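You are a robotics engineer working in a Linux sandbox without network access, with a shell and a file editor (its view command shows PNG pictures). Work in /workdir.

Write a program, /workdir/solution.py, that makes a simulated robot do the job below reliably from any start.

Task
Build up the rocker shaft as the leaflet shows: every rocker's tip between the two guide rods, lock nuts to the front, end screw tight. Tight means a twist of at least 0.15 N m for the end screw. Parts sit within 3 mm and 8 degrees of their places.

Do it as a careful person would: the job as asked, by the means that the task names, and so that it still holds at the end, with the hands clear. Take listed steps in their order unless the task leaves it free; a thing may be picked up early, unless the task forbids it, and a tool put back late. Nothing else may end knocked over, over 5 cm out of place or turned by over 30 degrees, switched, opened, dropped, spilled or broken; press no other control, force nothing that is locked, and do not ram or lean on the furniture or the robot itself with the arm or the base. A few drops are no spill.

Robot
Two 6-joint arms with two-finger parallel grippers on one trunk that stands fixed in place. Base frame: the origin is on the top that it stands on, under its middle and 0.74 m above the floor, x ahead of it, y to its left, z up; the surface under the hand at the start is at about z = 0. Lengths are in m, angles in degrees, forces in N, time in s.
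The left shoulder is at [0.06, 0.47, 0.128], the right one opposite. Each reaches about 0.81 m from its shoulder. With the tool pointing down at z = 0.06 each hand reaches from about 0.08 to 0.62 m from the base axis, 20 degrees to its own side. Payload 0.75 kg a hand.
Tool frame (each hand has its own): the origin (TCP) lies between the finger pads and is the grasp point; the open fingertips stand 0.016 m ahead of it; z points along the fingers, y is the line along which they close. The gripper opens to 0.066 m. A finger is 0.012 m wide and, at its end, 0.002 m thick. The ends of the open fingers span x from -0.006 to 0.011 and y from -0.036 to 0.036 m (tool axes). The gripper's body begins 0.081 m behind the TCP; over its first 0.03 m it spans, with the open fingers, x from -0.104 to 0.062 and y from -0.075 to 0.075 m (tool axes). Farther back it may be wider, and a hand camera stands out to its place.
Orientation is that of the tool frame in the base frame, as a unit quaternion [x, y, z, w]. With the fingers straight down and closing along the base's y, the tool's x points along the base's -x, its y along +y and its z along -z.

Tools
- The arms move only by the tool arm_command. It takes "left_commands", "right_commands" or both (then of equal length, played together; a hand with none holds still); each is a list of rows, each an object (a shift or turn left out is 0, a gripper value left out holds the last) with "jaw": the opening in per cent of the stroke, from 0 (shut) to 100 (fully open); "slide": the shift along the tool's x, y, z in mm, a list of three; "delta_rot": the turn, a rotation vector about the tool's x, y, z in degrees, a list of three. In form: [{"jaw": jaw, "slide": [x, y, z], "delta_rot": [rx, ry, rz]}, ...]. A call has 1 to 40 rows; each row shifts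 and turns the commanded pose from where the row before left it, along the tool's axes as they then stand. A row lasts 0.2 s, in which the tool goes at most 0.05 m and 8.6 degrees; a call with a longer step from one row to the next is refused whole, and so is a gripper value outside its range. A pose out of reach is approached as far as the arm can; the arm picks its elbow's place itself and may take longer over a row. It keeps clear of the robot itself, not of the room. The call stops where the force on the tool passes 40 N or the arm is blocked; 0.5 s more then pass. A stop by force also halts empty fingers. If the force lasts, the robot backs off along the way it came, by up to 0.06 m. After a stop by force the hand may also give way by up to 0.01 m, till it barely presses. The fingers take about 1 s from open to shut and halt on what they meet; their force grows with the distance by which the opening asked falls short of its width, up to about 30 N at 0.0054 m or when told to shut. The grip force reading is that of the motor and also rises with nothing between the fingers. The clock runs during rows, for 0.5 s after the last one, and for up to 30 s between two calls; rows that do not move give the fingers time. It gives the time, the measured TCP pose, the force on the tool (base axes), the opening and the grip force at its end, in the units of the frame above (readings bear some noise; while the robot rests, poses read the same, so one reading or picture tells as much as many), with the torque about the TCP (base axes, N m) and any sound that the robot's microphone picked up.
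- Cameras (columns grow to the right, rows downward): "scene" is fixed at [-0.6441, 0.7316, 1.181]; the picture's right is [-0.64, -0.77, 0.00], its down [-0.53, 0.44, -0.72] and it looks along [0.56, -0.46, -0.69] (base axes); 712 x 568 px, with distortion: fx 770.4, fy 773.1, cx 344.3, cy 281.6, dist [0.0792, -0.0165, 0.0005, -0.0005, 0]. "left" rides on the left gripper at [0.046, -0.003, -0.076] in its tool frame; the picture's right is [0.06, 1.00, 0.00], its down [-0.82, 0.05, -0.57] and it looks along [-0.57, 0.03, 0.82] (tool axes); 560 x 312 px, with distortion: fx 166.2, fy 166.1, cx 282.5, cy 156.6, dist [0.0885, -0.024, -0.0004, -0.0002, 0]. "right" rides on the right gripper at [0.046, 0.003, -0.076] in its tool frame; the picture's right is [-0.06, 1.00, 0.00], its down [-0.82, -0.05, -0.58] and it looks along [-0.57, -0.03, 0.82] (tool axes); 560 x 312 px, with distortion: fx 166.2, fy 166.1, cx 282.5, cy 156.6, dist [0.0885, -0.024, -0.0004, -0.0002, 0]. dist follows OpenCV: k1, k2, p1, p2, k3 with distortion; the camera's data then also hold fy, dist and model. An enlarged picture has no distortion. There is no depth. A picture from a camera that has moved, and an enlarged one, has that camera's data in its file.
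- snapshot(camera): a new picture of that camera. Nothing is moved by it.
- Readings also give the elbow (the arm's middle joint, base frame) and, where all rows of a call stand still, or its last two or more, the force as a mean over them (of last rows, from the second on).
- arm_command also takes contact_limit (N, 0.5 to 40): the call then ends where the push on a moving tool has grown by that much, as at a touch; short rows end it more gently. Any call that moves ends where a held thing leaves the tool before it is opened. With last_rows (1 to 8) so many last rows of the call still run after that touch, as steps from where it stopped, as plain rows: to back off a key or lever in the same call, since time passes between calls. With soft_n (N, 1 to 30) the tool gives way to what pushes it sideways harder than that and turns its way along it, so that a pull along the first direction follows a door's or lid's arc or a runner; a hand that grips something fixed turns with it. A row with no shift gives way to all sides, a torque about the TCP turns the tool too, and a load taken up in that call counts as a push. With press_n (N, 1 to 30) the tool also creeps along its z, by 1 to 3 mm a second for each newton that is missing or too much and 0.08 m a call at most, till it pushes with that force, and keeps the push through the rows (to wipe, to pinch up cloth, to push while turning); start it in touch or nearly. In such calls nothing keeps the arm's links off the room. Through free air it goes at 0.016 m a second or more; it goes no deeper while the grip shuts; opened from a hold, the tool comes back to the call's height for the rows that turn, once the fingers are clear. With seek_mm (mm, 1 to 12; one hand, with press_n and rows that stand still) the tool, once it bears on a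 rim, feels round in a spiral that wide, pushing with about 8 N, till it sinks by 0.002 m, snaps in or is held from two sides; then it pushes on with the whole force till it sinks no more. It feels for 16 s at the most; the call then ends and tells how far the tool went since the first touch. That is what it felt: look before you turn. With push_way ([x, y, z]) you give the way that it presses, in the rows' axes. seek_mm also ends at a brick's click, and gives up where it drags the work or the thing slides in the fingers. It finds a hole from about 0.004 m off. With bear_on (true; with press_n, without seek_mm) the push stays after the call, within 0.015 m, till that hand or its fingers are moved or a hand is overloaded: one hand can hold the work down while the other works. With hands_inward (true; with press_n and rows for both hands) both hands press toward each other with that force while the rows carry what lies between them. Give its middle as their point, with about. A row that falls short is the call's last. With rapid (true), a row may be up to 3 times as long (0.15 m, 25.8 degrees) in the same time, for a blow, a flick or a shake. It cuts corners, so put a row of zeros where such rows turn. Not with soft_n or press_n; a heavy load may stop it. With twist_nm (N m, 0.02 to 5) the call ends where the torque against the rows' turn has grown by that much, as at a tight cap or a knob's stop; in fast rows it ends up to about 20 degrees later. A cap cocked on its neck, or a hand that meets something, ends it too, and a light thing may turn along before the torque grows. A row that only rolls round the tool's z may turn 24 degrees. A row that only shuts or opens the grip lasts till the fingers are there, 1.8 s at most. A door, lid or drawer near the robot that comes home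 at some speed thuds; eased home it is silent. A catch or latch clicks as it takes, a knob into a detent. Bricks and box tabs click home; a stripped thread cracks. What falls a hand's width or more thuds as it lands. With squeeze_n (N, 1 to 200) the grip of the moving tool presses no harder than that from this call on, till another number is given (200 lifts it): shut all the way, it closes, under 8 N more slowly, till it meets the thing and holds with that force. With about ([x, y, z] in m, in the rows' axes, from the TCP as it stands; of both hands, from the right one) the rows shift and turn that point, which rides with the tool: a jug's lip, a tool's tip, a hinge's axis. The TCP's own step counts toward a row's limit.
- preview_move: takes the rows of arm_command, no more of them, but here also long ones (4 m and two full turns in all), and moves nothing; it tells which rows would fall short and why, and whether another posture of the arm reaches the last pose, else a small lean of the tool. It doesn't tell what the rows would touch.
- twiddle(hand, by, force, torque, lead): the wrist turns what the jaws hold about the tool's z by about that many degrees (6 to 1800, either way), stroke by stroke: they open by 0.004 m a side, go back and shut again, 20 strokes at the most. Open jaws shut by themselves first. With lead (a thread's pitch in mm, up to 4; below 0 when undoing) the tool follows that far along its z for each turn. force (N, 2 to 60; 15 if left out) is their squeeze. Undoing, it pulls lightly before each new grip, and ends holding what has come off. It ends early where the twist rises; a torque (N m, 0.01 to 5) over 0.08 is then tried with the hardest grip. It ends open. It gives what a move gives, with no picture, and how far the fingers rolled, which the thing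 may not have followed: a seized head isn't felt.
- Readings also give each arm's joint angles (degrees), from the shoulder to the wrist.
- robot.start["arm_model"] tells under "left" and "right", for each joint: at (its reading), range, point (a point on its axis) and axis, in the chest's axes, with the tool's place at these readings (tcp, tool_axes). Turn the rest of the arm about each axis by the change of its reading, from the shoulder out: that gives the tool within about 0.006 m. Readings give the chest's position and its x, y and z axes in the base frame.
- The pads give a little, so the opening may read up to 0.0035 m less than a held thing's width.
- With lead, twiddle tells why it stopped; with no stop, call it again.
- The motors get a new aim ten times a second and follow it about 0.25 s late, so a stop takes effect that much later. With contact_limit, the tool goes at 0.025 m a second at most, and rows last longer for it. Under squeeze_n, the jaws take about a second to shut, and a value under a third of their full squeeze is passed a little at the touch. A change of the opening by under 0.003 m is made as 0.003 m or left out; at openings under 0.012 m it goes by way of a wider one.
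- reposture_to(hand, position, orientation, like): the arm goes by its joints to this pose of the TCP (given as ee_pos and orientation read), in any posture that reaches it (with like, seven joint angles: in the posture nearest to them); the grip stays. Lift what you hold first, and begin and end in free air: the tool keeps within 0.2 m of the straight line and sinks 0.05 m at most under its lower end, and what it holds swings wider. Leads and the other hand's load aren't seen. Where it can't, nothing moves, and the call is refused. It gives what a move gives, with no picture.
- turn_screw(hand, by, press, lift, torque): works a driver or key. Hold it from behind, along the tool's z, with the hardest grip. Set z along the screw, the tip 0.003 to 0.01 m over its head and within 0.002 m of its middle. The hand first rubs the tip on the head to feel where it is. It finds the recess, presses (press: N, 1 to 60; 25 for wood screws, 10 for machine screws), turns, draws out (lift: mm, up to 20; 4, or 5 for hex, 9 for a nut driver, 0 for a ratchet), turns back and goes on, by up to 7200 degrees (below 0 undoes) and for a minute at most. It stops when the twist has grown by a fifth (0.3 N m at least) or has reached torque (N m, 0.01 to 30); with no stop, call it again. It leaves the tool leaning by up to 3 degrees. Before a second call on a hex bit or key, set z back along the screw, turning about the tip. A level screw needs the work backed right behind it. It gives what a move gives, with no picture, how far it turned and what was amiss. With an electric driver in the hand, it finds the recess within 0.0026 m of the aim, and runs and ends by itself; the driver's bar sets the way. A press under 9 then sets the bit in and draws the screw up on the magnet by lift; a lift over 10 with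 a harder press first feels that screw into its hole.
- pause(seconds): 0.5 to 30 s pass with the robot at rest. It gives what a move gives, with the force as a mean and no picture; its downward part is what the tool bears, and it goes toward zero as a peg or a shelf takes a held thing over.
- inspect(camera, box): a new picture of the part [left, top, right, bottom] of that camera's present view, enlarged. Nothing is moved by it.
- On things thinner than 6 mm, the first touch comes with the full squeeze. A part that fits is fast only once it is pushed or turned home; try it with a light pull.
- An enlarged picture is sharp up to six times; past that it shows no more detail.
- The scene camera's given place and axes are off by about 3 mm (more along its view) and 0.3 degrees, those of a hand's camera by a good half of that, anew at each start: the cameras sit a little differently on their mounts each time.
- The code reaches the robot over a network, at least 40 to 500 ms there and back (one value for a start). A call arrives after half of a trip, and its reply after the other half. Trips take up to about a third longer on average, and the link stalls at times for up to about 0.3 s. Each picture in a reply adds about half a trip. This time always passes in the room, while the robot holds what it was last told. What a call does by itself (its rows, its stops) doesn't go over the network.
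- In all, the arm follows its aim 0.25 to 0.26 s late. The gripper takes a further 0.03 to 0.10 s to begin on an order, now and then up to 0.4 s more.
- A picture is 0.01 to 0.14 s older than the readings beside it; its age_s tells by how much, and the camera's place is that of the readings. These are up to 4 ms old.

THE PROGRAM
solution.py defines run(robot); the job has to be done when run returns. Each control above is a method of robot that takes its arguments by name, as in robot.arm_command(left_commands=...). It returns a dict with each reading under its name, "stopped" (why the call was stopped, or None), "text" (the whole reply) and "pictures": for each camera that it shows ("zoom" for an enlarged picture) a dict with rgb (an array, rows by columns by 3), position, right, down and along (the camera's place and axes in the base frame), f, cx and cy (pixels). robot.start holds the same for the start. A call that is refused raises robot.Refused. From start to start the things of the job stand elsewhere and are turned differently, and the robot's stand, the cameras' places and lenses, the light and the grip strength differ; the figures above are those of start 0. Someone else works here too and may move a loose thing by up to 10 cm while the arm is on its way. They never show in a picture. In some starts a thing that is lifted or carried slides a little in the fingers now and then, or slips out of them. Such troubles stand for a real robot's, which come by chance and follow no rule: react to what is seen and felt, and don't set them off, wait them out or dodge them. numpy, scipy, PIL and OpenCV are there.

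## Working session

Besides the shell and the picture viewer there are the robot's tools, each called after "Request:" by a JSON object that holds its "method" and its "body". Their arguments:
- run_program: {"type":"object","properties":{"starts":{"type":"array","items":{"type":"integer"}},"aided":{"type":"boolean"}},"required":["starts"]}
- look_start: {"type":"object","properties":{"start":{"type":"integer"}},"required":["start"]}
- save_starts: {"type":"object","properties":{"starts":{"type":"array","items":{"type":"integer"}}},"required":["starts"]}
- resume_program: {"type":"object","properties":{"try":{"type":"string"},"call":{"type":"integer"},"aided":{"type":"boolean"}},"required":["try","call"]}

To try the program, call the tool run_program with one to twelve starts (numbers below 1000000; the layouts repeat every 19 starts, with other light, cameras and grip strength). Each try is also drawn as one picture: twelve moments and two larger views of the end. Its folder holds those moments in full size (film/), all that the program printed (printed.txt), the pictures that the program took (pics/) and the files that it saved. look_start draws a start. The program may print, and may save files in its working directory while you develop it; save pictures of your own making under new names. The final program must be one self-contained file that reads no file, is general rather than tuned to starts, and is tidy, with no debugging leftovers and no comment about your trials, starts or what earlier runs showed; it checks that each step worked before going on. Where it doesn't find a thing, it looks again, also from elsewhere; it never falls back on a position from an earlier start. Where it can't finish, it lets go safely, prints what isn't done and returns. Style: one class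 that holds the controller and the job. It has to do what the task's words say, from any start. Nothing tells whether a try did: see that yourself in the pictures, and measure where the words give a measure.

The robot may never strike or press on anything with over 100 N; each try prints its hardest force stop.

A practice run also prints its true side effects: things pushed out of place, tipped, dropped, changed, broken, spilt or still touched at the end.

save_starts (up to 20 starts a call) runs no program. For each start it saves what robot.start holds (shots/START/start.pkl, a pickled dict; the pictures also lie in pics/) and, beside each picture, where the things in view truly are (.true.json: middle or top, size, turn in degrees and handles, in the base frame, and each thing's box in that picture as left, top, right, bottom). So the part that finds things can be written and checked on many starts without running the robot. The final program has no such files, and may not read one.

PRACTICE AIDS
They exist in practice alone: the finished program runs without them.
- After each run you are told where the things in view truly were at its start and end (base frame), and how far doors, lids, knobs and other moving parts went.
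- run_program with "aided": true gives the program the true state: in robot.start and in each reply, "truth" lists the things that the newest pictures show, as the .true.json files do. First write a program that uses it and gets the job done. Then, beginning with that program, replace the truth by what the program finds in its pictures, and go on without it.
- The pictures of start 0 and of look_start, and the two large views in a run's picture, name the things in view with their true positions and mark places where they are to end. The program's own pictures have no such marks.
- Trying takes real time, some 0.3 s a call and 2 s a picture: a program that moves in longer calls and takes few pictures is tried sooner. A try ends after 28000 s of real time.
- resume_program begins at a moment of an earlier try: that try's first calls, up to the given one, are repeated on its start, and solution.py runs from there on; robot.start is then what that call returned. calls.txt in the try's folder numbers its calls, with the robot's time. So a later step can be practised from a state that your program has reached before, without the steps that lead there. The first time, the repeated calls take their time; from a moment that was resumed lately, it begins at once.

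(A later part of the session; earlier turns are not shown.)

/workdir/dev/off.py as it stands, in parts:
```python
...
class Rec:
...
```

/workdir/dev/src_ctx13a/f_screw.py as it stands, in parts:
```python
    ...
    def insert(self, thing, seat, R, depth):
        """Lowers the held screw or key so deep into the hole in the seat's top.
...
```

View /workdir/v/a.png

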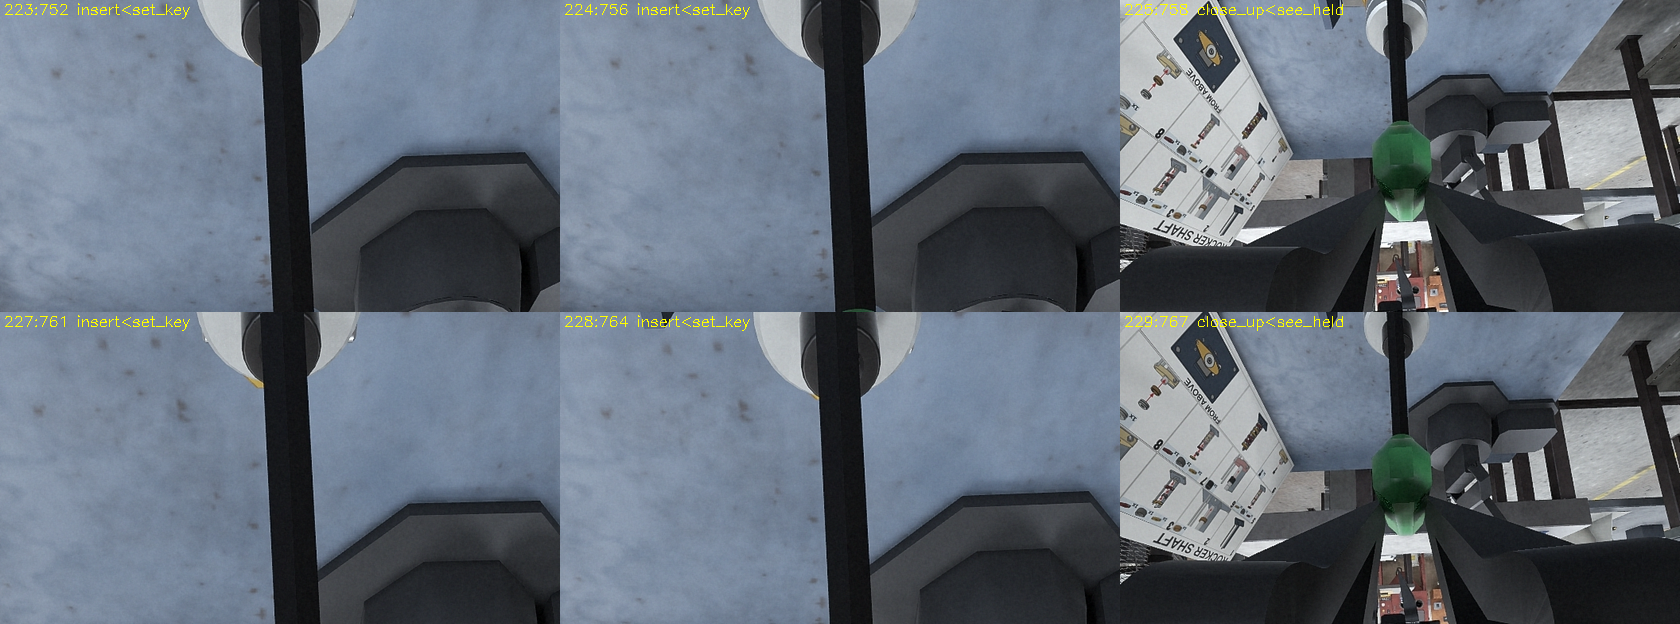

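```bash
cd /workdir/dev; cat > /tmp/t.py <<'E'
import sys; sys.path.insert(0,'/workdir/dev')
from off import *
r=Rec('042_start117')
for k in range(218,231):
    t=r.shots[k]['truth']
    print(k,[ x for x in t if 'key' in x.get('name','')])
E
python3 /tmp/t.py; cat off.py; cat src/b_est.py
```

```text
218 [{'name': 'hex key', 'centre': [0.314, -0.271, 0.048], 'size': [0.064, 0.016, 0.084], 'yaw': -79.0, 'tilt': 0, 'foot_top_z': [0.006, 0.09]}]
219 [{'name': 'hex key', 'centre': [0.314, -0.271, 0.048], 'size': [0.064, 0.016, 0.084], 'yaw': -79.0, 'tilt': 0, 'foot_top_z': [0.006, 0.09]}]
220 [{'name': 'hex key', 'centre': [0.315, -0.272, 0.088], 'size': [0.064, 0.016, 0.084], 'yaw': -79.0, 'tilt': 1, 'foot_top_z': [0.045, 0.13]}]
221 [{'name': 'hex key', 'centre': [0.203, 0.054, 0.331], 'size': [0.064, 0.016, 0.084], 'yaw': 94.0, 'tilt': 4, 'foot_top_z': [0.286, 0.375]}]
222 [{'name': 'hex key', 'centre': [0.203, 0.054, 0.331], 'size': [0.064, 0.016, 0.084], 'yaw': 94.0, 'tilt': 4, 'foot_top_z': [0.286, 0.375]}]
223 [{'name': 'hex key', 'centre': [0.201, 0.052, 0.318], 'size': [0.064, 0.016, 0.084], 'yaw': 93.0, 'tilt': 5, 'foot_top_z': [0.273, 0.362]}]
224 [{'name': 'hex key', 'centre': [0.2, 0.053, 0.316], 'size': [0.064, 0.016, 0.084], 'yaw': 94.0, 'tilt': 5, 'foot_top_z': [0.271, 0.36]}]
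225 [{'name': 'hex key', 'centre': [0.201, 0.044, 0.308], 'size': [0.064, 0.016, 0.084], 'yaw': 94.0, 'tilt': 6, 'foot_top_z': [0.263, 0.353]}]
226 [{'name': 'hex key', 'centre': [0.201, 0.044, 0.33], 'size': [0.064, 0.016, 0.084], 'yaw': 94.0, 'tilt': 6, 'foot_top_z': [0.285, 0.375]}]
227 [{'name': 'hex key', 'centre': [0.201, 0.044, 0.33], 'size': [0.064, 0.016, 0.084], 'yaw': 94.0, 'tilt': 6, 'foot_top_z': [0.285, 0.376]}]
228 [{'name': 'hex key', 'centre': [0.201, 0.049, 0.319], 'size': [0.064, 0.016, 0.084], 'yaw': 93.0, 'tilt': 6, 'foot_top_z': [0.274, 0.365]}]
229 [{'name': 'hex key', 'centre': [0.201, 0.049, 0.31], 'size': [0.064, 0.016, 0.084], 'yaw': 93.0, 'tilt': 6, 'foot_top_z': [0.265, 0.355]}]
230 []
# offline helpers
import sys,glob,pickle,json,time
import numpy as np,cv2
np.set_printoptions(suppress=True,linewidth=200,precision=2)
src=''.join(open(f).read() for f in sorted(glob.glob('/workdir/dev/src/*.py')))
exec(compile(src,'sol','exec'))
TRUTH=json.load(open('/workdir/dev/truth.json'))
KIND={'thrust collar':'collar','exhaust rocker':'exhaust','intake rocker':'intake','shaft pedestal':'pedestal','spacer sleeve':'sleeve','shaft end cap':'cap','end screw':'screw'}
def true_parts(ts):
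    out=[]
    for t in ts:
        k=KIND.get(t['name'])
        if k in(None,'screw'): continue
        off={'exhaust':(6,-1),'intake':(6,-1),'pedestal':(0,6)}.get(k,(0,0));c=np.array(t['centre'])*1000-turn(2,t['yaw'])@[*off,0];c[2]=0
        out.append((k,c,t['yaw']))
    return out
def builder(i):
    return ShaftBuilder(Record(start=pickle.load(open(f'/workdir/shots/{i}/start.pkl','rb'))))
def oldview(b,run,name,hand):
    d=pickle.load(open(f'/workdir/runs/{run}/{name}.pkl','rb'));p=d['cam'];p['rgb']=cv2.imread(f'/workdir/runs/{run}/{name}.png')[:,:,::-1]
    if 'dist' in p:
        K=np.array([[p['f'],0,p['cx']],[0,p['fy'],p['cy']],[0,0,1]]);K2=K.copy();K2[1,1]=p['f'];p['rgb']=cv2.undistort(p['rgb'].copy(),K,p['dist'],None,K2)
    b.reply=d['r'];v=b.new_view(hand,p);v.name=name;return v
def overlay(b,v,bodies=None,k=1,text=''):
    im=cv2.resize(v.rgb[:,:,::-1].astype(np.uint8),None,fx=k,fy=k,interpolation=cv2.INTER_CUBIC)
    for body in (b.bodies if bodies is None else bodies):
        e=b.edges(v,body,True)
        for u in e.pixels: cv2.circle(im,tuple(np.round(((u+.5)*k-.5)*16).astype(int)),10,(0,255,0),-1,cv2.LINE_AA,4)
    cv2.putText(im,getattr(v,'name','')+' '+text,(3,14),0,0.5,(0,255,255));return im
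def sheet(ims,cols,out='/workdir/v/a.png',scale=1):
    ims=list(ims)
    while len(ims)%cols: ims.append(ims[0]*0)
    im=np.vstack([np.hstack(ims[k:k+cols]) for k in range(0,len(ims),cols)])
    cv2.imwrite(out,im if scale==1 else cv2.resize(im,None,fx=scale,fy=scale,interpolation=cv2.INTER_AREA))
exec(compile(open('/workdir/dev/hook.py').read(),'hook','exec'))
class Rec:
    def __init__(s,run):
        d=glob.glob(f'/workdir/runs/{run}') or glob.glob(f'/workdir/runs/{run}*') ; assert len(d)==1,d
        s.dir=d[0];s.__dict__.update(pickle.load(open(s.dir+'/rec.pkl','rb')))
        s.files=sorted(glob.glob(s.dir+'/pics/*_zoom.png'),key=lambda f:int(f.split('/')[-1].split('_')[0]))
    def blob(s,k):
        sh=s.shots[k]
        if 'state' in sh: return sh['state']
        name,at,n=sh['blob'];f=open(s.dir+'/'+name,'rb');f.seek(at);return f.read(n)
    def at(s,blob):
        b=Debug.__new__(Debug);b.robot=Record(n=0,truth=None);b.shots=[];b.views=[];b.states={};b.load(blob);return b
    def view(s,k,b=None):
        sh=s.shots[k]
        if b is None: b=s.at(s.blob(k))
        else: b.reply=s.at(s.blob(k)).reply
        p=dict(sh['picture']);p['rgb']=cv2.imdecode(p['rgb'],1) if p['rgb'] is not None else cv2.imread(s.files[sh['zoom']])[:,:,::-1]
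        v=ShaftBuilder.new_view(b,sh['hand'],p);v.name=f"{k}:{sh['n']} {sh['where']}";return b,v
    def after(s,k):
        """view k with the state as it was at the next picture"""
        b,v=s.view(k)
        b2=s.at(s.blob(k+1) if k+1<len(s.shots) else s.states[max(s.states)]);b2.reply=b.reply
        return b2,v
class ShaftBuilder:
    """The controller and the job."""

    class Failed(Exception):
        """A step that could not be done."""

    def __init__(self, robot):
        self.robot = robot
        self.reply = robot.start
        self.covariance = np.zeros((0, 0))
        self.bodies = [self.new_body('trunk', (0, 0, 0))]
        self.jig = None
        self.stack = []
        self.lost_at = None
        self.fallen = set()
        self.key_home = None
        self.lifts = {}
        self.witness = 'left'
        self.arms = {hand: self.new_arm(hand) for hand in SIDE}

    # What is known: the arms' calibration and the bodies' poses.

    def new_state(self, sigmas):
        first = len(self.covariance)
        self.covariance = block_diag(self.covariance, np.diag(np.square(sigmas)))
        return np.arange(first, len(self.covariance))

    def new_arm(self, hand):
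        p, R = self.read_pose(hand)
        position, axes = self.read_camera(self.robot.start['pictures'][hand])
        q = inverse(hand, p, R)
        return Record(hand=hand, cal=np.zeros(len(ARM_SIGMA)), state=self.new_state(ARM_SIGMA),
                      mount=(R.T @ (position - p), R.T @ axes), lens=self.robot.start['pictures'][hand],
                      command=None, aimed=None, last_seen=q, lag=np.zeros(6), play=np.zeros(6), jaw=STROKE)

    def read_pose(self, hand):
        return (np.array(self.reply[hand + '_ee_pos']) * 1000,
                Rotation.from_quat(self.reply[hand + '_orientation']).as_matrix())

    @staticmethod
    def read_camera(picture):
        axes = np.array([picture['right'], picture['down'], picture['along']]).T
        return np.array(picture['position']) * 1000, Rotation.from_matrix(axes).as_matrix()

    def joints(self, hand):
        """The joint readings, in the finer form that the reading of the pose gives."""
        if hand not in self.reply:
            q = inverse(hand, *self.read_pose(hand))
            read = np.delete(self.reply[hand + '_joint angles'], 2)
            self.reply[hand] = q if q is not None and np.abs(q - read).max() < 1 else read
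        return self.reply[hand]

    def opening(self, hand):
        return self.reply[hand + '_gripper_width'] * 1000

    def tool(self, hand, q=None, cal=None):
        """Where the tool truly is at these joint readings."""
        q = self.joints(hand) if q is None else q
        cal = self.arms[hand].cal if cal is None else cal
        p, R, _ = forward(hand, q + cal[OFFSET] + cal[WOBBLE])
        return p + cal[BASE], R

    def camera(self, hand, q=None, cal=None):
        cal = self.arms[hand].cal if cal is None else cal
        p, R = self.tool(hand, q, cal)
        position, axes = self.arms[hand].mount
        return p + R @ (position + cal[MOUNT_SHIFT]), R @ from_rotvec(cal[MOUNT_TURN]) @ axes

    def reach(self, hand, p, R, spare=0.):
        """Joint readings that truly put the tool there, or None if the arm can't."""
        cal = self.arms[hand].cal
        q = inverse(hand, p - cal[BASE], R)
        if q is None:
            return None
        q = wrap(q - cal[OFFSET] - cal[WOBBLE])
        return q if (q > JOINT_MIN + spare).all() and (q < JOINT_MAX - spare).all() else None

    def pose(self, body):
        """A body's pose is kept in the base frame, or in the frame of the tool that holds it."""
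        if body.hand is None:
            return body.p, body.R
        p, R = self.tool(body.hand)
        return p + R @ body.p, R @ body.R

    @staticmethod
    def new_body(kind, p, yaw=0., lies=None):
        """A body that stands, or lies in one of the LYING ways. One that is upside down stands, but is toppled."""
        R = turn(2, yaw) @ lies.R if lies else turn(2, yaw)
        return Record(kind=kind, form=SHAPES[kind], p=np.array(p, float), R=R, lies=lies, toppled=bool(lies),
                      hand=None, state=None, mounted=False, spurned=[])

    def limbs(self, hand):
        """A hand as bodies that stand in the way: two fingers, then the palm."""
        fingers = [Record(form=SHAPES['finger'], p=np.array([0, sign * self.opening(hand) / 2, 0]),
                          R=np.diag([1., sign, 1.]), hand=hand) for sign in (1, -1)]
        return fingers + [Record(form=SHAPES['palm'], p=np.zeros(3), R=np.eye(3), hand=hand)]

    def doubt(self, body, sigmas, axes=np.eye(3)):
        """Forgets how well a body was known; sigmas are shifts and turns about the given axes."""
        if body.state is None:
            body.state = self.new_state(np.zeros(6))
        self.covariance[body.state] = self.covariance[:, body.state] = 0
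        frame = block_diag(axes, axes)
        self.covariance[np.ix_(body.state, body.state)] = frame @ np.diag(np.square(sigmas)) @ frame.T

    def keep(self, body, shift=20.):
        """Takes a body that stands on the table into the model."""
        self.doubt(body, [shift, shift] + ON_TABLE[2:])
        self.bodies.append(body)

    def correct(self, change):
        for arm in self.arms.values():
            arm.cal += change[arm.state]
        for body in self.bodies:
            if body.state is not None:
                body.p = body.p + change[body.state[:3]]
                body.R = from_rotvec(change[body.state[3:]]) @ body.R

    def remember(self):
        return (self.covariance.copy(), [(arm, arm.cal.copy()) for arm in self.arms.values()],
                [(body, body.p, body.R) for body in self.bodies])

    def go_back_to(self, memory):
        covariance, arms, bodies = memory
        self.covariance, self.bodies = covariance.copy(), [body for body, _, _ in bodies]
        for arm, cal in arms:
            arm.cal = cal.copy()
        for body, p, R in bodies:
            body.p, body.R = p, R

    def forget(self, body):
        self.bodies = [other for other in self.bodies if other is not body]

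    def loose(self, *kinds):
        """The parts that lie on the table, all or of the given kinds."""
        return [body for body in self.bodies
                if body.kind in (kinds or ORDER) and body.hand is None and not body.mounted]

    def the(self, kind):
        return next((body for body in self.bodies if body.kind == kind), None)

    def held(self, hand):
        return next((body for body in self.bodies if body.hand == hand), None)

    def knows(self, body):
        return any(body is other for other in self.bodies)

    def age_wobble(self, arm, q):
        """The part of the error that belongs to one posture fades as the arm leaves it."""
        travel = np.linalg.norm(q - arm.last_seen)
        if travel > 0.3:
            kept, state = 0.95 * np.exp(-travel / 25), arm.state[WOBBLE]
            arm.cal[WOBBLE] *= kept
            self.covariance[state] *= kept
            self.covariance[:, state] *= kept
            self.covariance[state, state] += (1 - kept ** 2) * WOBBLE_SIGMA ** 2
            arm.last_seen = q

    def twists(self, frame, hand):
        """How the tool's or the camera's frame moves with each number of the arm's calibration."""
        arm = self.arms[hand]
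        p, R = frame(hand)
        result = np.zeros((6, len(self.covariance)))
        for k, step in zip(arm.state, np.eye(len(arm.cal)) * 1e-3):
            moved, turned = frame(hand, cal=arm.cal + step)
            spin = (turned @ R.T)[[2, 0, 1], [1, 2, 0]] / 1e-3
            result[:, k] = np.r_[(moved - p) / 1e-3 - np.cross(spin, p), spin]
        return result

    def body_twists(self, body):
        """How a body moves with each number of the model."""
        motion, axes = np.zeros((6, len(self.covariance))), np.eye(3)
        if body.hand:
            motion, axes = self.twists(self.tool, body.hand), self.tool(body.hand)[1]
        if body.state is not None:
            p, spins = self.pose(body)[0], np.radians(axes)
            motion[:, body.state] += np.block([[axes, np.cross(p, spins.T).T], [np.zeros((3, 3)), spins]])
        return motion

    def allow_slip(self, body):
        """A held body may have shifted a little, and swung about the fingertips."""
        slip = np.eye(6)
        slip[:3, 3:] = np.radians(np.cross(np.eye(3), body.p - FINGERTIP).T)
        self.covariance[np.ix_(body.state, body.state)] += slip * np.square(SLIP) @ slip.T

    def touches(self, body, point, seat, height):
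        """Corrects the model by a touch: this point of a held body is as high as the seat's top."""
        motion = self.body_twists(body) - self.body_twists(seat)
        rate = motion[2] + np.cross(motion[3:].T, point)[:, 2]
        spread = self.covariance @ rate
        gain = spread / (rate @ spread + 0.2 ** 2)
        self.correct(gain * (height - point[2]))
        self.covariance -= np.outer(gain, spread)

    # Seeing.

    def photograph(self, hand, box):
        picture = self.robot.inspect(camera=hand, box=[int(round(v)) for v in box])['pictures']['zoom']
        return self.new_view(hand, picture)

    def look_at(self, hand, point, radius):
        """An enlarged picture of what lies within the radius of a point."""
        lens = self.arms[hand].lens
        eye, axes = self.camera(hand)
        local = (point - eye) @ axes
        local[2] = max(local[2], 0.3 * np.linalg.norm(local))
        matrix = np.array([[lens['f'], 0, lens['cx']], [0, lens.get('fy', lens['f']), lens['cy']], [0, 0, 1]])
        middle = cv2.projectPoints(local[None], np.zeros(3), np.zeros(3), matrix, np.array(lens['dist']))[0].ravel()
        size = np.array(lens['rgb'].shape[1::-1])
        half = size * np.clip(lens['f'] * radius * np.linalg.norm(local) / local[2] ** 2 / size[1], 1 / 12, 1 / 2)
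        middle = np.clip(middle, half, size - half)
        return self.photograph(hand, np.r_[middle - half, middle + half])

    def new_view(self, hand, picture):
        for arm in self.arms.values():
            self.age_wobble(arm, self.joints(arm.hand))
        rgb = picture['rgb'].astype(np.float32)
        image = np.sqrt(rgb + 8) * 11 / np.sqrt(np.clip(np.median(rgb), 70, 200) + 8)
        return Record(hand=hand, limbs=self.limbs(hand)[:2] + self.limbs(OTHER[hand]), rgb=rgb, image=image, fields={},
                      smooth=cv2.GaussianBlur(image, (0, 0), 0.9), focal=picture['f'],
                      centre=np.array([picture['cx'], picture['cy']]), size=np.array(rgb.shape[1::-1]))

    def project(self, view, points):
        eye, axes = self.camera(view.hand)
        local = (points - eye) @ axes
        return view.centre + view.focal * local[..., :2] / np.maximum(local[..., 2:], 1)

    def on_level(self, view, pixels, z):
        """The points at height z that these pixels show."""
        eye, axes = self.camera(view.hand)
        flat = (np.array(pixels, float) - view.centre) / view.focal
        rays = np.concatenate([flat, np.ones_like(flat[..., :1])], -1) @ axes.T
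        return eye + rays * (z - eye[2]) / np.minimum(rays[..., 2:], -0.2)

    def behind(self, view, points, body, margin):
        p, R = self.pose(body)
        local = (np.vstack([self.camera(view.hand)[0], points]) - p) @ R
        return np.any([blocks_view(solid, local[0], local[1:], margin) for solid in body.form.solids], 0)

    def behind_hands(self, view, points, margin=1.5):
        return np.any([self.behind(view, points, limb, margin) for limb in view.limbs], 0)

    def visible(self, view, points, owner=None):
        pixels = self.project(view, points)
        seen = ((pixels > 3) & (pixels < view.size - 4)).all(1)
        if not seen.any():
            return seen
        seen &= ~self.behind_hands(view, points)
        for body in self.bodies:
            if body is not owner and not (owner and body.kind == owner.kind == 'jig'):
                seen &= ~self.behind(view, points, body, 0.2)
        return seen & ~self.behind(view, points, owner, -0.45) if owner else seen

    def edges(self, view, body, fine=False, spacing=5., heights=(-np.inf, np.inf)):
        """The edges that a body should show in a picture, about spacing pixels apart."""
        p, R = self.pose(body)
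        eye, axes = self.camera(view.hand)
        pixel = max((p + R[:, 2] * min(body.form.height, heights[1]) - eye) @ axes[:, 2], 20) / view.focal
        points, tangents, loops = shape_edges(body.form, (eye - p) @ R, spacing / view.focal, fine and pixel < 0.24)
        wanted = (points[:, 2] > heights[0]) & (points[:, 2] < heights[1])
        seen = wanted & self.visible(view, p + points @ R.T, body)
        if body.hand and 0 < seen.sum() < 24 and spacing > 3:
            return self.edges(view, body, fine, spacing / 2, heights)
        local, points, tangents = points[seen], p + points[seen] @ R.T, tangents[seen] @ R.T
        pixels = self.project(view, points)
        normals = (self.project(view, points + 0.01 * tangents) - pixels)[:, ::-1] * [-1, 1]
        normals /= np.linalg.norm(normals, axis=1, keepdims=True) + 1e-12
        return Record(local=local, points=points, pixels=pixels, normals=normals, loops=loops[seen],
                      share=seen.sum() / max(wanted.sum(), 1), pixel=pixel)

    def match(self, view, edges, radius, angles=(0,), scales=(1,)):
        """Slides edges over the picture, up to radius pixels; gives the best score and place."""
        if len(edges.pixels) < 8:
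            return 0., edges.pixels
        blur = int(np.clip(round(0.55 / edges.pixel), 1, 4))
        if blur not in view.fields:
            view.fields[blur] = edge_field(view.image, blur)
        steps = np.arange(-(radius // blur), radius // blur + 1) * blur * 1.
        shifts = np.stack(np.meshgrid(steps, steps), -1).reshape(-1, 1, 2)
        shifts = shifts[np.linalg.norm(shifts[:, 0], axis=1) <= radius + 0.5]
        middle, best = edges.pixels.mean(0), (-1., None)
        for angle, scale in product(angles, scales):
            spin = turn(2, angle)[:2, :2].T
            pixels = middle + (edges.pixels - middle) @ spin * scale
            scores = np.concatenate([edge_strength(view.fields[blur], pixels + some, edges.normals @ spin).mean(1)
                                     for some in np.array_split(shifts, len(shifts) // 8000 + 1)])
            if scores.max() > best[0]:
                best = scores.max(), pixels + shifts[scores.argmax(), 0]
        return best

    def fit(self, view, bodies, matched=(), reach=4.):
        """Corrects the whole model from the edges of these bodies (iterated Kalman update).

        matched: (body, edges, pixels) that match gave; the fit sets out from those.
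        Gives the change of the arm's calibration, in standard deviations.
        """
        size = len(self.covariance)
        change = np.zeros(size)
        for stage in [None] * (3 if matched else 0) + [reach, reach, reach * 0.6, 2., 1.5, 1.5]:
            camera_twists = self.twists(self.camera, view.hand)
            information, pull = np.zeros((size, size)), np.zeros(size)
            for body, edges, offsets, weights in self.observe(view, bodies, matched, stage):
                normal, gradient = self.edge_equations(view, edges, offsets, weights)
                motion = self.body_twists(body) - camera_twists
                information += motion.T @ normal @ motion
                pull += motion.T @ (gradient + normal @ motion @ change)
            gain = self.covariance @ np.linalg.inv(np.eye(size) + information @ self.covariance)
            self.correct(gain @ pull - change)
            change = gain @ pull
        state = self.arms[view.hand].state[:WOBBLE.start]
        surprise = np.sqrt(change[state] @ np.linalg.solve(self.covariance[np.ix_(state, state)], change[state]))
        self.covariance = (gain + gain.T) / 2
        return surprise

    def observe(self, view, bodies, matched, reach):
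        if reach is None:
            for body, edges, pixels in matched:
                p, R = self.pose(body)
                edges.points = p + edges.local @ R.T
                offsets = ((pixels - self.project(view, edges.points)) * edges.normals).sum(1)
                yield body, edges, offsets, np.ones(len(offsets))
            return
        for body in bodies:
            edges = self.edges(view, body, fine=reach <= 2)
            if len(edges.points) >= 8:
                offsets, weights = measure_edges(view.smooth, edges.pixels, edges.normals, max(reach, 1.5))
                yield body, edges, offsets, weights / (1 + (offsets / (0.5 * reach)) ** 2)

    def edge_equations(self, view, edges, offsets, weights):
        """Normal equations for a body's twist, allowing for a small bias in each loop of edges."""
        eye, axes = self.camera(view.hand)
        local = (edges.points - eye) @ axes
        depthwise = -(edges.normals * local[:, :2]).sum(1) / local[:, 2]
        rate = view.focal / local[:, 2:] * np.c_[edges.normals, depthwise] @ axes.T
        loops = edges.loops[:, None] == np.unique(edges.loops)
        biases = np.c_[loops, loops * edges.normals[:, :1], loops * edges.normals[:, 1:]]
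        sigmas = np.repeat([0.4 + 0.12 / edges.pixel, 0.25 + 0.03 / edges.pixel], [loops.shape[1], 2 * loops.shape[1]])
        design = np.c_[rate, np.cross(edges.points, rate), biases]
        normal, gradient = design.T * weights @ design, design.T @ (weights * offsets)
        share = normal[:6, 6:] @ np.linalg.inv(normal[6:, 6:] + np.diag(sigmas ** -2.))
        return normal[:6, :6] - share @ normal[6:, :6], gradient[:6] - share @ gradient[6:]

    def agreement(self, view, body):
        """The share of a body's edges that are found where the model has them."""
        edges = self.edges(view, body)
        if len(edges.points) < 8:
            return 0.
        slack = 1 + 0.35 / edges.pixel
        offsets, weights = measure_edges(view.smooth, edges.pixels, edges.normals, 2 * slack)
        return np.mean((np.abs(offsets) < slack) & (weights > 0.2))
```

```bash
cd /workdir/dev; cat src/a_head.py
```

```text
"""Builds up the rocker shaft on its jig.

Lengths are in mm and angles in degrees, in the base frame unless a name says otherwise.
The arms' readings are several degrees off, so a Kalman filter keeps each arm's calibration
together with the poses of the jig and the parts, and corrects all of them from the edges
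seen in every hand picture.
"""
from contextlib import suppress
from itertools import combinations, islice, product
from types import SimpleNamespace as Record

import cv2
import numpy as np
from scipy.linalg import block_diag
from scipy.spatial import ConvexHull
from scipy.spatial.transform import Rotation

# The leaflet's order, from the foot of the shaft upward.
ORDER = ['collar', 'exhaust', 'pedestal', 'intake', 'sleeve', 'intake', 'pedestal', 'exhaust',
         'sleeve', 'exhaust', 'pedestal', 'intake', 'collar', 'cap']
ROCKERS = ('exhaust', 'intake')
ROUND = ('collar', 'sleeve', 'cap', 'screw')
UP = np.array([0., 0., 1.])
TABLE = np.array([[-200., -520.], [600., 520.]])            # where things are looked for
ON_TABLE = [10, 10, 0.05, 0.02, 0.02, 15]                   # doubt about a thing that stands there
IN_HAND = [2, 1, 2, 2, 4, 2]                                # and about one just taken, in tool axes
SLIP = [0.15, 0.05, 0.15, 0.5, 0.8, 0.3]                    # how far it may move there unseen
PLAIN_MATCH, FALLEN_MATCH, SURE_MATCH = 0.55, 0.62, 0.66    # scores to know a thing again, after a fall, and anew
BELIEVABLE = 3.                                             # standard deviations that a picture may correct an arm
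SURVEY_LINES = (220, 110, 330, 170)                         # x of the lines from which the hands look
TILES = [(188, 100, 378, 206), (110, 5, 300, 111), (265, 5, 455, 111)]  # what the open fingers leave free

# Arm: a shoulder, an elbow and a spherical wrist. SIDE is the sign of a shoulder's y.
SIDE = {'left': 1, 'right': -1}
OTHER = {'left': 'right', 'right': 'left'}
SHOULDER = np.array([60., 470., 128.])
UPPER_ARM, ARM_KINK = np.hypot(300, 60), np.degrees(np.arctan2(60, 300))
FOREARM, WRIST_TO_TCP = 300., 199.74
TOOL_AXES = np.array([[0., 0, 1], [0, 1, 0], [-1, 0, 0]])
JOINT_MIN = np.array([-58., -100, 28, -170, 8, -172])
JOINT_MAX = np.array([76.2, 66, 172, 170, 123, 172])
GUARD_RADIUS, GUARD_TOP = 112., 94.                         # the robot keeps a hand so far from its arm's foot
SAG = np.array([0, 0.13, 0.115, 0.45, 0.38, 0])             # how far a joint gives to its load
PLAY = np.array([0.3, 0.07, 0.2, 0.12, 0.15, 0.25])         # friction's dead band, each way
PLAY_BY_LOAD = np.array([0, 0.075, 0.07, 0, 0, 0])
STEP_SCATTER = np.array([0.08, 0.08, 0.1, 0.2, 0.18, 0.2])  # of a joint's step, from stick-slip
STROKE = 66.
LIGHT_GRIP = 5.                                             # N; lets a part find its own way
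STROKE_ANGLE = 160.                                         # of one twirl of the screw
HOVER = 40.                                                 # how high a hand waits over a place
SQUARELY = np.array([1, 1, 1, 1, 1, 0.5])                   # weights of a pose's error in mm and degrees
CENTRED = np.array([1, 1, 0.3, 0.5, 0.5, 0.3])
FINGERTIP = np.array([2.6, 0., 16.3])                       # middle of the tips, tool axes
TIP_CORNER = np.array([7.8, 0., 16.5])                      # and their corner on the camera's side
THREADED = 224.                                             # as low as a hand can hold a part on the shaft
SHORT_FALL = 60.                                            # a part may slide so far down the shaft by itself
LIFT_TOP, LIFT_BACK = 197., 35.                             # where the other hand takes over, and its way in
TIGHT = 0.6                                                 # N m at the wrist, 0.15 of which is its friction
DETOUR = 12.                                                # the cost of setting a part down for a better grip
AWKWARD = 19.                                               # at this cost a part is rather drawn nearer first
ATTEMPTS = 7

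# An arm's calibration, and how little is known of it at first.
OFFSET, BASE, MOUNT_TURN, MOUNT_SHIFT, WOBBLE = (slice(0, 6), slice(6, 9), slice(9, 12),
                                                 slice(12, 15), slice(15, 21))
WOBBLE_SIGMA = np.array([0.05, 0.07, 0.07, 0.15, 0.15, 0.15])
ARM_SIGMA = np.r_[1, 1, 1, 2.5, 2.5, 2.5, [7] * 3, [0.25] * 3, [1.2] * 3, WOBBLE_SIGMA]


def turn(axis, angle):
    """Rotation about the x, y or z axis (0, 1, 2)."""
    c, s = np.cos(np.radians(angle)), np.sin(np.radians(angle))
    i, j = (axis + 1) % 3, (axis + 2) % 3
    matrix = np.eye(3)
    matrix[i, i], matrix[i, j], matrix[j, i], matrix[j, j] = c, -s, s, c
    return matrix


def from_rotvec(vector):
    return cv2.Rodrigues(np.radians(vector))[0]


def to_rotvec(matrix):
    return Rotation.from_matrix(matrix).as_rotvec(degrees=True)


def yaw_of(matrix):
    return np.degrees(np.arctan2(matrix[1, 0], matrix[0, 0]))


def lean_of(tool_axes):
    return np.degrees(np.arctan2(tool_axes[2, 0], -tool_axes[2, 2]))


def wrap(angle):
    return (angle + 180) % 360 - 180


def cost_of(option):
    return option.cost


def score_of(option):
    return option.score


def leaning(heading, lean, side_lean=0.):
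    """Tool axes with the fingers down and toward a heading; lean > 0 has the camera on top."""
    return turn(2, heading + 180) @ turn(0, side_lean) @ turn(1, 180 + lean)


def aim_at(p, R, point=FINGERTIP, weights=SQUARELY):
    """A pose for the tool, with the point of the tool that matters and how its errors count."""
    return Record(p=p, R=R, point=point, weights=weights)


def forward(hand, q):
    """TCP, tool axes and elbow of the nominal arm."""
    sign = -SIDE[hand]
    swing = turn(2, sign * q[0])
    elbow = SHOULDER * [1, -sign, 1] + (swing @ turn(1, q[1] + ARM_KINK))[:, 2] * UPPER_ARM
    forearm = swing @ turn(1, q[1] + q[2] - 90)
    wrist = forearm @ turn(0, sign * q[3]) @ turn(1, q[4]) @ turn(0, sign * q[5])
    return elbow + forearm[:, 0] * FOREARM + wrist[:, 0] * WRIST_TO_TCP, wrist @ TOOL_AXES, elbow


def inverse(hand, p, R):
    """Joint angles of the nominal arm, or None beyond its reach."""
    sign = -SIDE[hand]
    wrist = p - R[:, 2] * WRIST_TO_TCP - SHOULDER * [1, -sign, 1]
    out, span = np.hypot(*wrist[:2]), np.linalg.norm(wrist)
    if not 60 < span < UPPER_ARM + FOREARM:
        return None
    shoulder = np.arccos((UPPER_ARM ** 2 + span ** 2 - FOREARM ** 2) / (2 * UPPER_ARM * span))
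    elbow = np.arccos((UPPER_ARM ** 2 + FOREARM ** 2 - span ** 2) / (2 * UPPER_ARM * FOREARM))
    swing = np.degrees(np.arctan2(wrist[1], wrist[0]))
    q2 = np.degrees(np.arctan2(out, wrist[2]) - shoulder) - ARM_KINK
    q3 = 180 - np.degrees(elbow) + ARM_KINK
    M = (turn(2, swing) @ turn(1, q2 + q3 - 90)).T @ R @ TOOL_AXES.T
    q4, q5, q6 = np.degrees([np.arctan2(M[1, 0], -M[2, 0]), np.arccos(np.clip(M[0, 0], -1, 1)),
                             np.arctan2(M[0, 1], M[0, 2])])
    return np.array([sign * swing, q2, q3, sign * q4, q5, sign * q6])


def gravity_load(hand, q):
    """The weight's torque on each joint, in a unit that SAG and PLAY_BY_LOAD go by."""
    def energy(angles):
        p, R, elbow = forward(hand, angles)
        return 0.8 * elbow[2] + 1.6 * p[2] - (0.6 * WRIST_TO_TCP + 100) * R[2, 2]

    return (np.array([energy(q + step) for step in 0.01 * np.eye(6)]) - energy(q)) / np.radians(1)


# Shapes, made of convex solids.

def circle(radius, x=0., y=0., corners=24):
    angles = np.arange(corners) * 2 * np.pi / corners
    return np.c_[np.cos(angles), np.sin(angles)] * radius * (1 + 3.3 / corners ** 2) + [x, y]


def polygon(width, corners, first=0.):
    """A regular outline, so wide across its flats, with its first corner at that angle."""
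    angles = np.radians(first + np.arange(corners) * 360 / corners)
    return np.c_[np.cos(angles), np.sin(angles)] * width / 2 / np.cos(np.pi / corners)


def rectangle(x0, x1, y0, y1):
    return np.array([(x0, y0), (x1, y0), (x1, y1), (x0, y1)], float)


def mirrored(half):
    return np.array(half + [(x, -y) for x, y in half[::-1]], float)


def level(outline, z):
    return np.c_[outline, np.full(len(outline), float(z))]


def hull(*layers, bore=0., plain=True):
    """The solid round these points; plain: its outline shows plainly in pictures."""
    points = np.concatenate(layers).astype(float)
    mesh = ConvexHull(points)
    pairs = np.array([(face, other) for face, others in enumerate(mesh.neighbors) for other in others
                      if face < other and mesh.equations[face, :3] @ mesh.equations[other, :3] < 0.99999])
    ends = points[[np.intersect1d(*mesh.simplices[pair]) for pair in pairs]]
    low, high = points.min(0), points.max(0)
    return Record(corners=points[mesh.vertices], planes=np.unique(mesh.equations.round(6), axis=0),
                  ends=ends, faces=mesh.equations[pairs], middle=points.mean(0), low=low, high=high,
                  size=np.linalg.norm(points - points.mean(0), axis=1).max(), bore=bore, plain=plain)


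def prism(outline, bottom, top, **options):
    return hull(level(outline, bottom), level(outline, top), **options)


def shape(height, solids, rims=(), fine_rims=()):
    """rims are (radius, z) of circles about the z axis; the fine ones show only from close by."""
    return Record(height=height, solids=solids, rims=list(rims), fine_rims=list(fine_rims),
                  corners=np.concatenate([solid.corners for solid in solids]))


def bored(outline, height, *extras):
    return shape(height, [prism(outline, 0.3, height - 0.3, bore=BORE), *extras], [(BORE, height - CHAMFER)],
                 [(BORE + CHAMFER, height), (BORE, CHAMFER)])


BORE, CHAMFER = 9.15, 1.4
SHAFT_TOP, SEAT = 257.6, 36.
CAP_SEAT, CAP_TOP, SCREW_DROPPED = 253.6, 264.6, 272.1
SCREW_HEAD, SCREW_LENGTH, SCREW_PITCH = 8., 18., 1.25
IN_BLOCK = {'screw': np.array([0., -70., 36.]), 'key': np.array([0., 0., 6.])}
HANDLE = np.array([0., 0., 76.])                            # the middle of the key's T-handle
LEAFLET = np.array([(-210., -97, 0), (210, -97, 0), (210, 38, 265), (-210, 38, 265)])
LEAFLET_BLANK = list(product((0.04, 0.26, 0.52, 0.62, 0.95), (0.08, 0.24, 0.45, 0.75)))     # shares of its sides
LEAFLET_PANEL = list(product((0.73, 0.8, 0.86), (0.09, 0.25)))
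ROCKER = bored(mirrored([(44.5, 2), (40, 6), (3.6, 15.25), (-3, 15.25), (-28.5, 7.6), (-33.2, 3)]), 16,
               prism(rectangle(-29, -20, -17, 15), 3, 13, plain=False))
SHAPES = {
    'exhaust': ROCKER,
    'intake': ROCKER,
    'pedestal': bored(mirrored([(28, 19), (4, 19), (-9.3, 11.1), (-12.6, 7.25), (-14.3, 2.5)])[:, ::-1], 20),
    'sleeve': bored(circle(12.9), 20),
    'collar': bored(circle(13.95), 10),
    'cap': shape(11, [prism(circle(13.95), 0.5, 10.5, bore=4.3)], [(4.3, 10.2)]),
    'screw': shape(SCREW_HEAD, [prism(circle(6.5), 0, 7.6), prism(circle(4), -17.4, 0)]),
    'key': shape(84, [prism(polygon(6, 6), 0, 55), hull(level(circle(4.5), 55), level(circle(6.3), 68)),
                      hull(*[np.roll(level(polygon(width, 8, 22.5), x), 1, 1) + HANDLE
                             for width, x in ((9, -32), (16, -27.5), (16, 27.5), (9, 32))])]),
    # The block's origin lies under the key's hole.
    'block': shape(36, [prism(rectangle(-30, 30, -95, 25), 0, 35.5)], [], [(4.75, 36)]),
    # The leaflet's stand has a margin all round, as only the scene camera measures it.
    'leaflet': shape(275, [hull(level(rectangle(-230, 230, -110, 110), 0), level(rectangle(-230, 230, 28, 55), 275))]),
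    # The jig's x points from the shaft to the fence; the rods stand at -y.
    'jig': shape(SHAFT_TOP, [
        hull(level(circle(9), SEAT), level(circle(9), SHAFT_TOP - 1.5), level(circle(7.5), SHAFT_TOP), bore=4.),
        prism(rectangle(-54, 54, -68.9, 68.9), 0, 10),
        prism(rectangle(-20, 29, -20, 20), 10, SEAT, plain=False),
        hull(level(rectangle(29.2, 37.2, -20, 20), 10), level(rectangle(29.2, 37.2, -20, 20), 230.5),
             level(rectangle(33, 37.2, -20, 20), 237.5)),
        *[hull(level(circle(2.9, x, -35.9, 12), 10), level(circle(2.9, x, -35.9, 12), 237.5), [(x, -35.9, 240.5)])
          for x in (-13.5, 13.5)],
        *[prism(circle(4.6, x, y, 12), 10, 14) for x in (-44.3, 44.3) for y in (-59.4, 59.4)]],
        [(4., SHAFT_TOP - 0.8)], [(7.5, SHAFT_TOP)]),
    'trunk': shape(700, [prism(circle(52), 0, 72), prism(rectangle(-45, 40, -40, 40), 72, 135),
                         hull(level(circle(30), 100), level(circle(30, -160), 560)),
                         *[prism(circle(105, 60, y, 8), 0, 30) for y in (-470, 470)],
                         *[prism(circle(70, 60, y, 8), 30, 130) for y in (-470, 470)]]),
}
TINTS = {'exhaust': 'red', 'intake': 'yellow', 'collar': 'yellow', 'sleeve': 'dark', 'screw': 'dark',
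         'pedestal': 'grey', 'cap': 'grey', 'key': 'green'}

# Ways to grip a part: the point between the fingertips, the hand's heading, the width, a cost
# and, for the key, a lean to the side.
FLANK = 15                                                  # the slant of a rocker's sides
ROCKER_GRIPS = [((-back, back * sign, 8), ahead + skew * sign, width, cost) for ahead in (0, 180) for sign in (1, -1)
                for skew, back, width, cost in ((0, 0, 30.5, 0), (FLANK, 0, 31, 2), (30, 1, 36, 6), (45, 2, 46, 24))
                if skew or sign > 0]
GRIPS = {
    'exhaust': ROCKER_GRIPS,
    'intake': ROCKER_GRIPS,
    'key': [(HANDLE + 4 * leaning(heading, 0, side)[:, 2] + 16 * bool(side) * turn(2, heading)[:, 0],
             heading, 22.6 if side else 16, 8 * bool(side), side) for heading in (0, 180) for side in (0, 45, -45)],
    'pedestal': [((0, 6.8, 10), heading, 42.5, 0) for heading in (0, 180)]
                + [((0, 14, 10), heading, 38, 1) for heading in (90, 270)]
                + [((5.4 * sign, 8, 10), ahead - 34 * sign, 48, 3) for ahead in (0, 180) for sign in (1, -1)],
    **{kind: [((0, 0, z), heading, width, 0) for heading in range(0, 360, 15)]
       for kind, z, width in (('collar', 4, 28), ('cap', 4.5, 28), ('sleeve', 10, 26), ('screw', 4.5, 13))},
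}


def lying(kind, R, *grips):
    """A way to lie after a fall: turned by R, with grips (point, heading, width) that work from both ends."""
    return Record(R=R, height=-(SHAPES[kind].corners @ R[2]).min(),
                  grips=[(R @ point - 4 * UP, heading + ahead, width, 0)
                         for point, heading, width in grips for ahead in (0, 180)])


STANDING = {kind: Record(R=np.eye(3), height=0., grips=grips) for kind, grips in GRIPS.items()}
LYING = {kind: [lying(kind, *way) for way in ways] for kind, ways in {
    **{kind: [(turn(0, angle), ((0, 0, 8), 0, 16)) for angle in (90, -90)] for kind in ROCKERS},
    'pedestal': [(turn(1, 90), ((0, 6.8, 10), 0, 42.5)), (turn(1, 90) @ turn(2, -90), ((0, 12, 10), 0, 38))],
    'sleeve': [(turn(1, 90), ((0, 0, 10), 0, 26))],
    'collar': [(turn(1, 90), ((0, 0, 5), 0, 28))],
    'cap': [(turn(1, 90), ((0, 0, 5.5), 0, 28))],
    'screw': [(turn(1, angle), ((0, 0, 4.5), 0, 13)) for angle in (80, 180)],
    'key': [(turn(1, angle) @ turn(2, 90), ((0, 0, 38), 0, 6), *[(HANDLE + [x, 0, 0], 90, 16) for x in (-19, 19)])
            for angle in (86, 180)],
}.items()}
THREADING_LEANS = (30, 36, 24, 18, 41)                      # the camera then looks down the bore
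ALL_LEANS = THREADING_LEANS + (10, 0, -15, -30, -40, -46, -51, -56)

# The finger on the tool's +y side when the jaws are shut, and the boxes that hold the rest of a hand.
FINGER = hull([(-2.6, 0, 16.5), (7.8, 0, 16.5), (-2.6, 1.6, 16.5), (7.8, 1.6, 16.5),
               (-27, 7, -56), (28, 5, -50), (-27, 24, -56), (29, 24, -48),
               (-20, 7, -81), (20, 7, -81), (-20, 26, -81), (20, 26, -81)])
PALM = [((-32, 35), (-75, 75), (-111, -81)), ((35, 62), (-16, 16), (-111, -81)),
        ((-104, -45), (-30, 30), (-125, -92)), ((-75, -32), (-30, 30), (-150, -81))]
SHAPES['finger'] = shape(0, [FINGER])
SHAPES['palm'] = shape(0, [prism(rectangle(*x, *y), *z) for x, y, z in PALM]
                       + [prism(circle(45, corners=8), -240, -111)])


def along_segments(ends, lengths, spacing):
    """Points spread evenly over line segments, and the segment that each lies on."""
    total = np.cumsum(lengths)
    count = max(8, int(total[-1] / spacing))
    places = (np.arange(count) + 0.5) * total[-1] / count
    index = np.searchsorted(total, places)
    back = (total[index] - places) / lengths[index]
    return ends[index, 1] + back[:, None] * (ends[index, 0] - ends[index, 1]), index


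def wire(solid, spacing):
    """Points along a solid's edges."""
    lengths = np.linalg.norm(solid.ends[:, 1] - solid.ends[:, 0], axis=1)
    return np.r_[solid.corners, along_segments(solid.ends, lengths, spacing)[0]]


def box_points(x, y, z):
    return np.array(list(product(*(np.linspace(a, b, int((b - a) / 14) + 2) for a, b in (x, y, z)))))


FINGER_POINTS = wire(FINGER, 9)
PALM_POINTS = np.concatenate([box_points(*box) for box in PALM])


def hand_points(opening):
    """Points all over a hand, in tool axes."""
    finger = FINGER_POINTS + [0, opening / 2, 0]
    return np.concatenate([finger, finger * [1, -1, 1], PALM_POINTS])


def shape_edges(form, eye, spacing, fine):
    """Points, tangents and loop numbers of the edges that a shape shows to an eye.

    spacing is an angle in radians. Seen from the eye, a tangent has the material on its left.
    """
    points, tangents = [], []
    for solid in form.solids:
        facing = solid.faces @ np.r_[eye, 1] > 0
        ends = solid.ends[facing[:, 0] != facing[:, 1]]
        if solid.plain and len(ends):
            rays = (ends - eye) / np.linalg.norm(ends - eye, axis=2, keepdims=True)
            sweep = np.cross(rays[:, 0], rays[:, 1])
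            sides = (ends[:, 1] - ends[:, 0]) * np.sign(sweep @ (eye - solid.middle))[:, None]
            spots, index = along_segments(ends, np.linalg.norm(sweep, axis=1) + 1e-9, spacing)
            points.append(spots)
            tangents.append(sides[index] / (np.linalg.norm(sides[index], axis=1, keepdims=True) + 1e-9))
    for radius, z in form.rims + (form.fine_rims if fine else []):
        ring = circle(1, corners=max(12, int(2 * np.pi * radius / spacing / np.linalg.norm(eye - z * UP))))
        ring /= ring[0, 0]
        points.append(level(ring * radius, z))
        tangents.append(level(ring[:, ::-1] * [1, -1], 0))
    loops = np.repeat(np.arange(len(points)), [len(loop) for loop in points])
    return np.concatenate(points), np.concatenate(tangents), loops


def blocks_view(solid, eye, points, margin):
    """Which points lie behind a solid grown by the margin, all in the solid's frame."""
    rays = points - eye
    toward = solid.middle - eye
    if (np.linalg.norm(np.cross(rays, toward), axis=1) / np.linalg.norm(rays, axis=1)).min() > solid.size + margin:
        return np.zeros(len(points), bool)
    rate = rays @ solid.planes[:, :3].T
    cross = (margin - solid.planes @ np.r_[eye, 1]) / np.where(np.abs(rate) < 1e-9, 1e-9, rate)
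    enter = np.where(rate < 0, cross, 0).max(1)
    hidden = enter < np.where(rate >= 0, cross, 1).min(1, initial=1)
    if solid.bore:
        ends = (solid.high[2] - 1.2, solid.low[2] + 1.2)
        shares = [np.clip((z - eye[2]) / np.where(rays[:, 2] == 0, 1e-9, rays[:, 2]), 0, 1) for z in ends]
        radii = [np.linalg.norm(eye[:2] + rays[:, :2] * share[:, None], axis=1) for share in shares]
        hidden &= np.maximum(*radii) > solid.bore - margin
    return hidden


# Pictures.

def sample(image, pixels):
    pixels = pixels.astype(np.float32)
    flat = pixels.reshape(-1, pixels.shape[-2], 2)
    values = cv2.remap(image, flat[..., 0], flat[..., 1], cv2.INTER_LINEAR, borderMode=cv2.BORDER_REPLICATE)
    return values.reshape(pixels.shape[:-1] + image.shape[2:])


def colour_of(rgb, background):
    """Lightness, redness and yellowness against the background, as logarithms."""
    red, green, blue = np.moveaxis(np.log((rgb + 4) / (background + 4)), -1, 0)
    return (red + green + blue) / 3, red - green, green - blue


def tint_of(rgb, background):
    light, red, yellow = colour_of(rgb, background)
    tests = {'green': red < -0.3, 'red': (red > 0.3) & (red > yellow + 0.15), 'yellow': yellow > 0.33,
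             'dark': light < -0.3, 'grey': red + yellow > 0.07}
    return np.select(list(tests.values()), list(tests), '')


def edge_field(image, blur):
    """The structure tensor of a picture, in a form from which edge_strength reads."""
    smooth = cv2.GaussianBlur(image, (0, 0), blur)
    gx, gy = (cv2.Sobel(smooth, cv2.CV_32F, *order, scale=blur / 8) for order in ((1, 0), (0, 1)))
    return np.dstack([(gx * gx - gy * gy).sum(2), 2 * (gx * gy).sum(2)])


def edge_strength(field, pixels, normals):
    """0 to 1: how plainly an edge with that normal runs through each pixel."""
    tensor = sample(field, pixels)
    nx, ny = normals[..., 0], normals[..., 1]
    across = np.maximum(tensor[..., 0] * (nx * nx - ny * ny) + tensor[..., 1] * 2 * nx * ny, 0)
    return across / (across + 0.3 ** 2)


def measure_edges(image, pixels, normals, reach):
    """Offset along each normal to the plainest edge near by, and that edge's weight."""
    offsets = np.arange(-reach - 1.5, reach + 1.6, 0.5)
    line = pixels[:, None] + offsets[:, None] * normals[:, None]
    along = normals[:, None, ::-1] * [1.2, -1.2]
    profile = sum(sample(image, line + k * along) for k in (-1, 0, 1)) / 3
    slope, offsets = np.linalg.norm(profile[:, 4:] - profile[:, :-4], axis=2), offsets[2:-2]
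    peak = (slope[:, 1:-1] >= slope[:, :-2]) & (slope[:, 1:-1] >= slope[:, 2:])
    best = np.argmax(peak * slope[:, 1:-1] * np.exp(-(offsets[1:-1] / reach) ** 2), 1) + 1
    rows = np.arange(len(best))
    before, at, after = (slope[rows, best + k] for k in (-1, 0, 1))
    fraction = np.clip(0.5 * (before - after) / np.minimum(before - 2 * at + after, -1e-6), -1, 1)
    return offsets[best] + 0.5 * fraction, peak[rows, best - 1] * at ** 2 / (at ** 2 + 0.5 ** 2)
```

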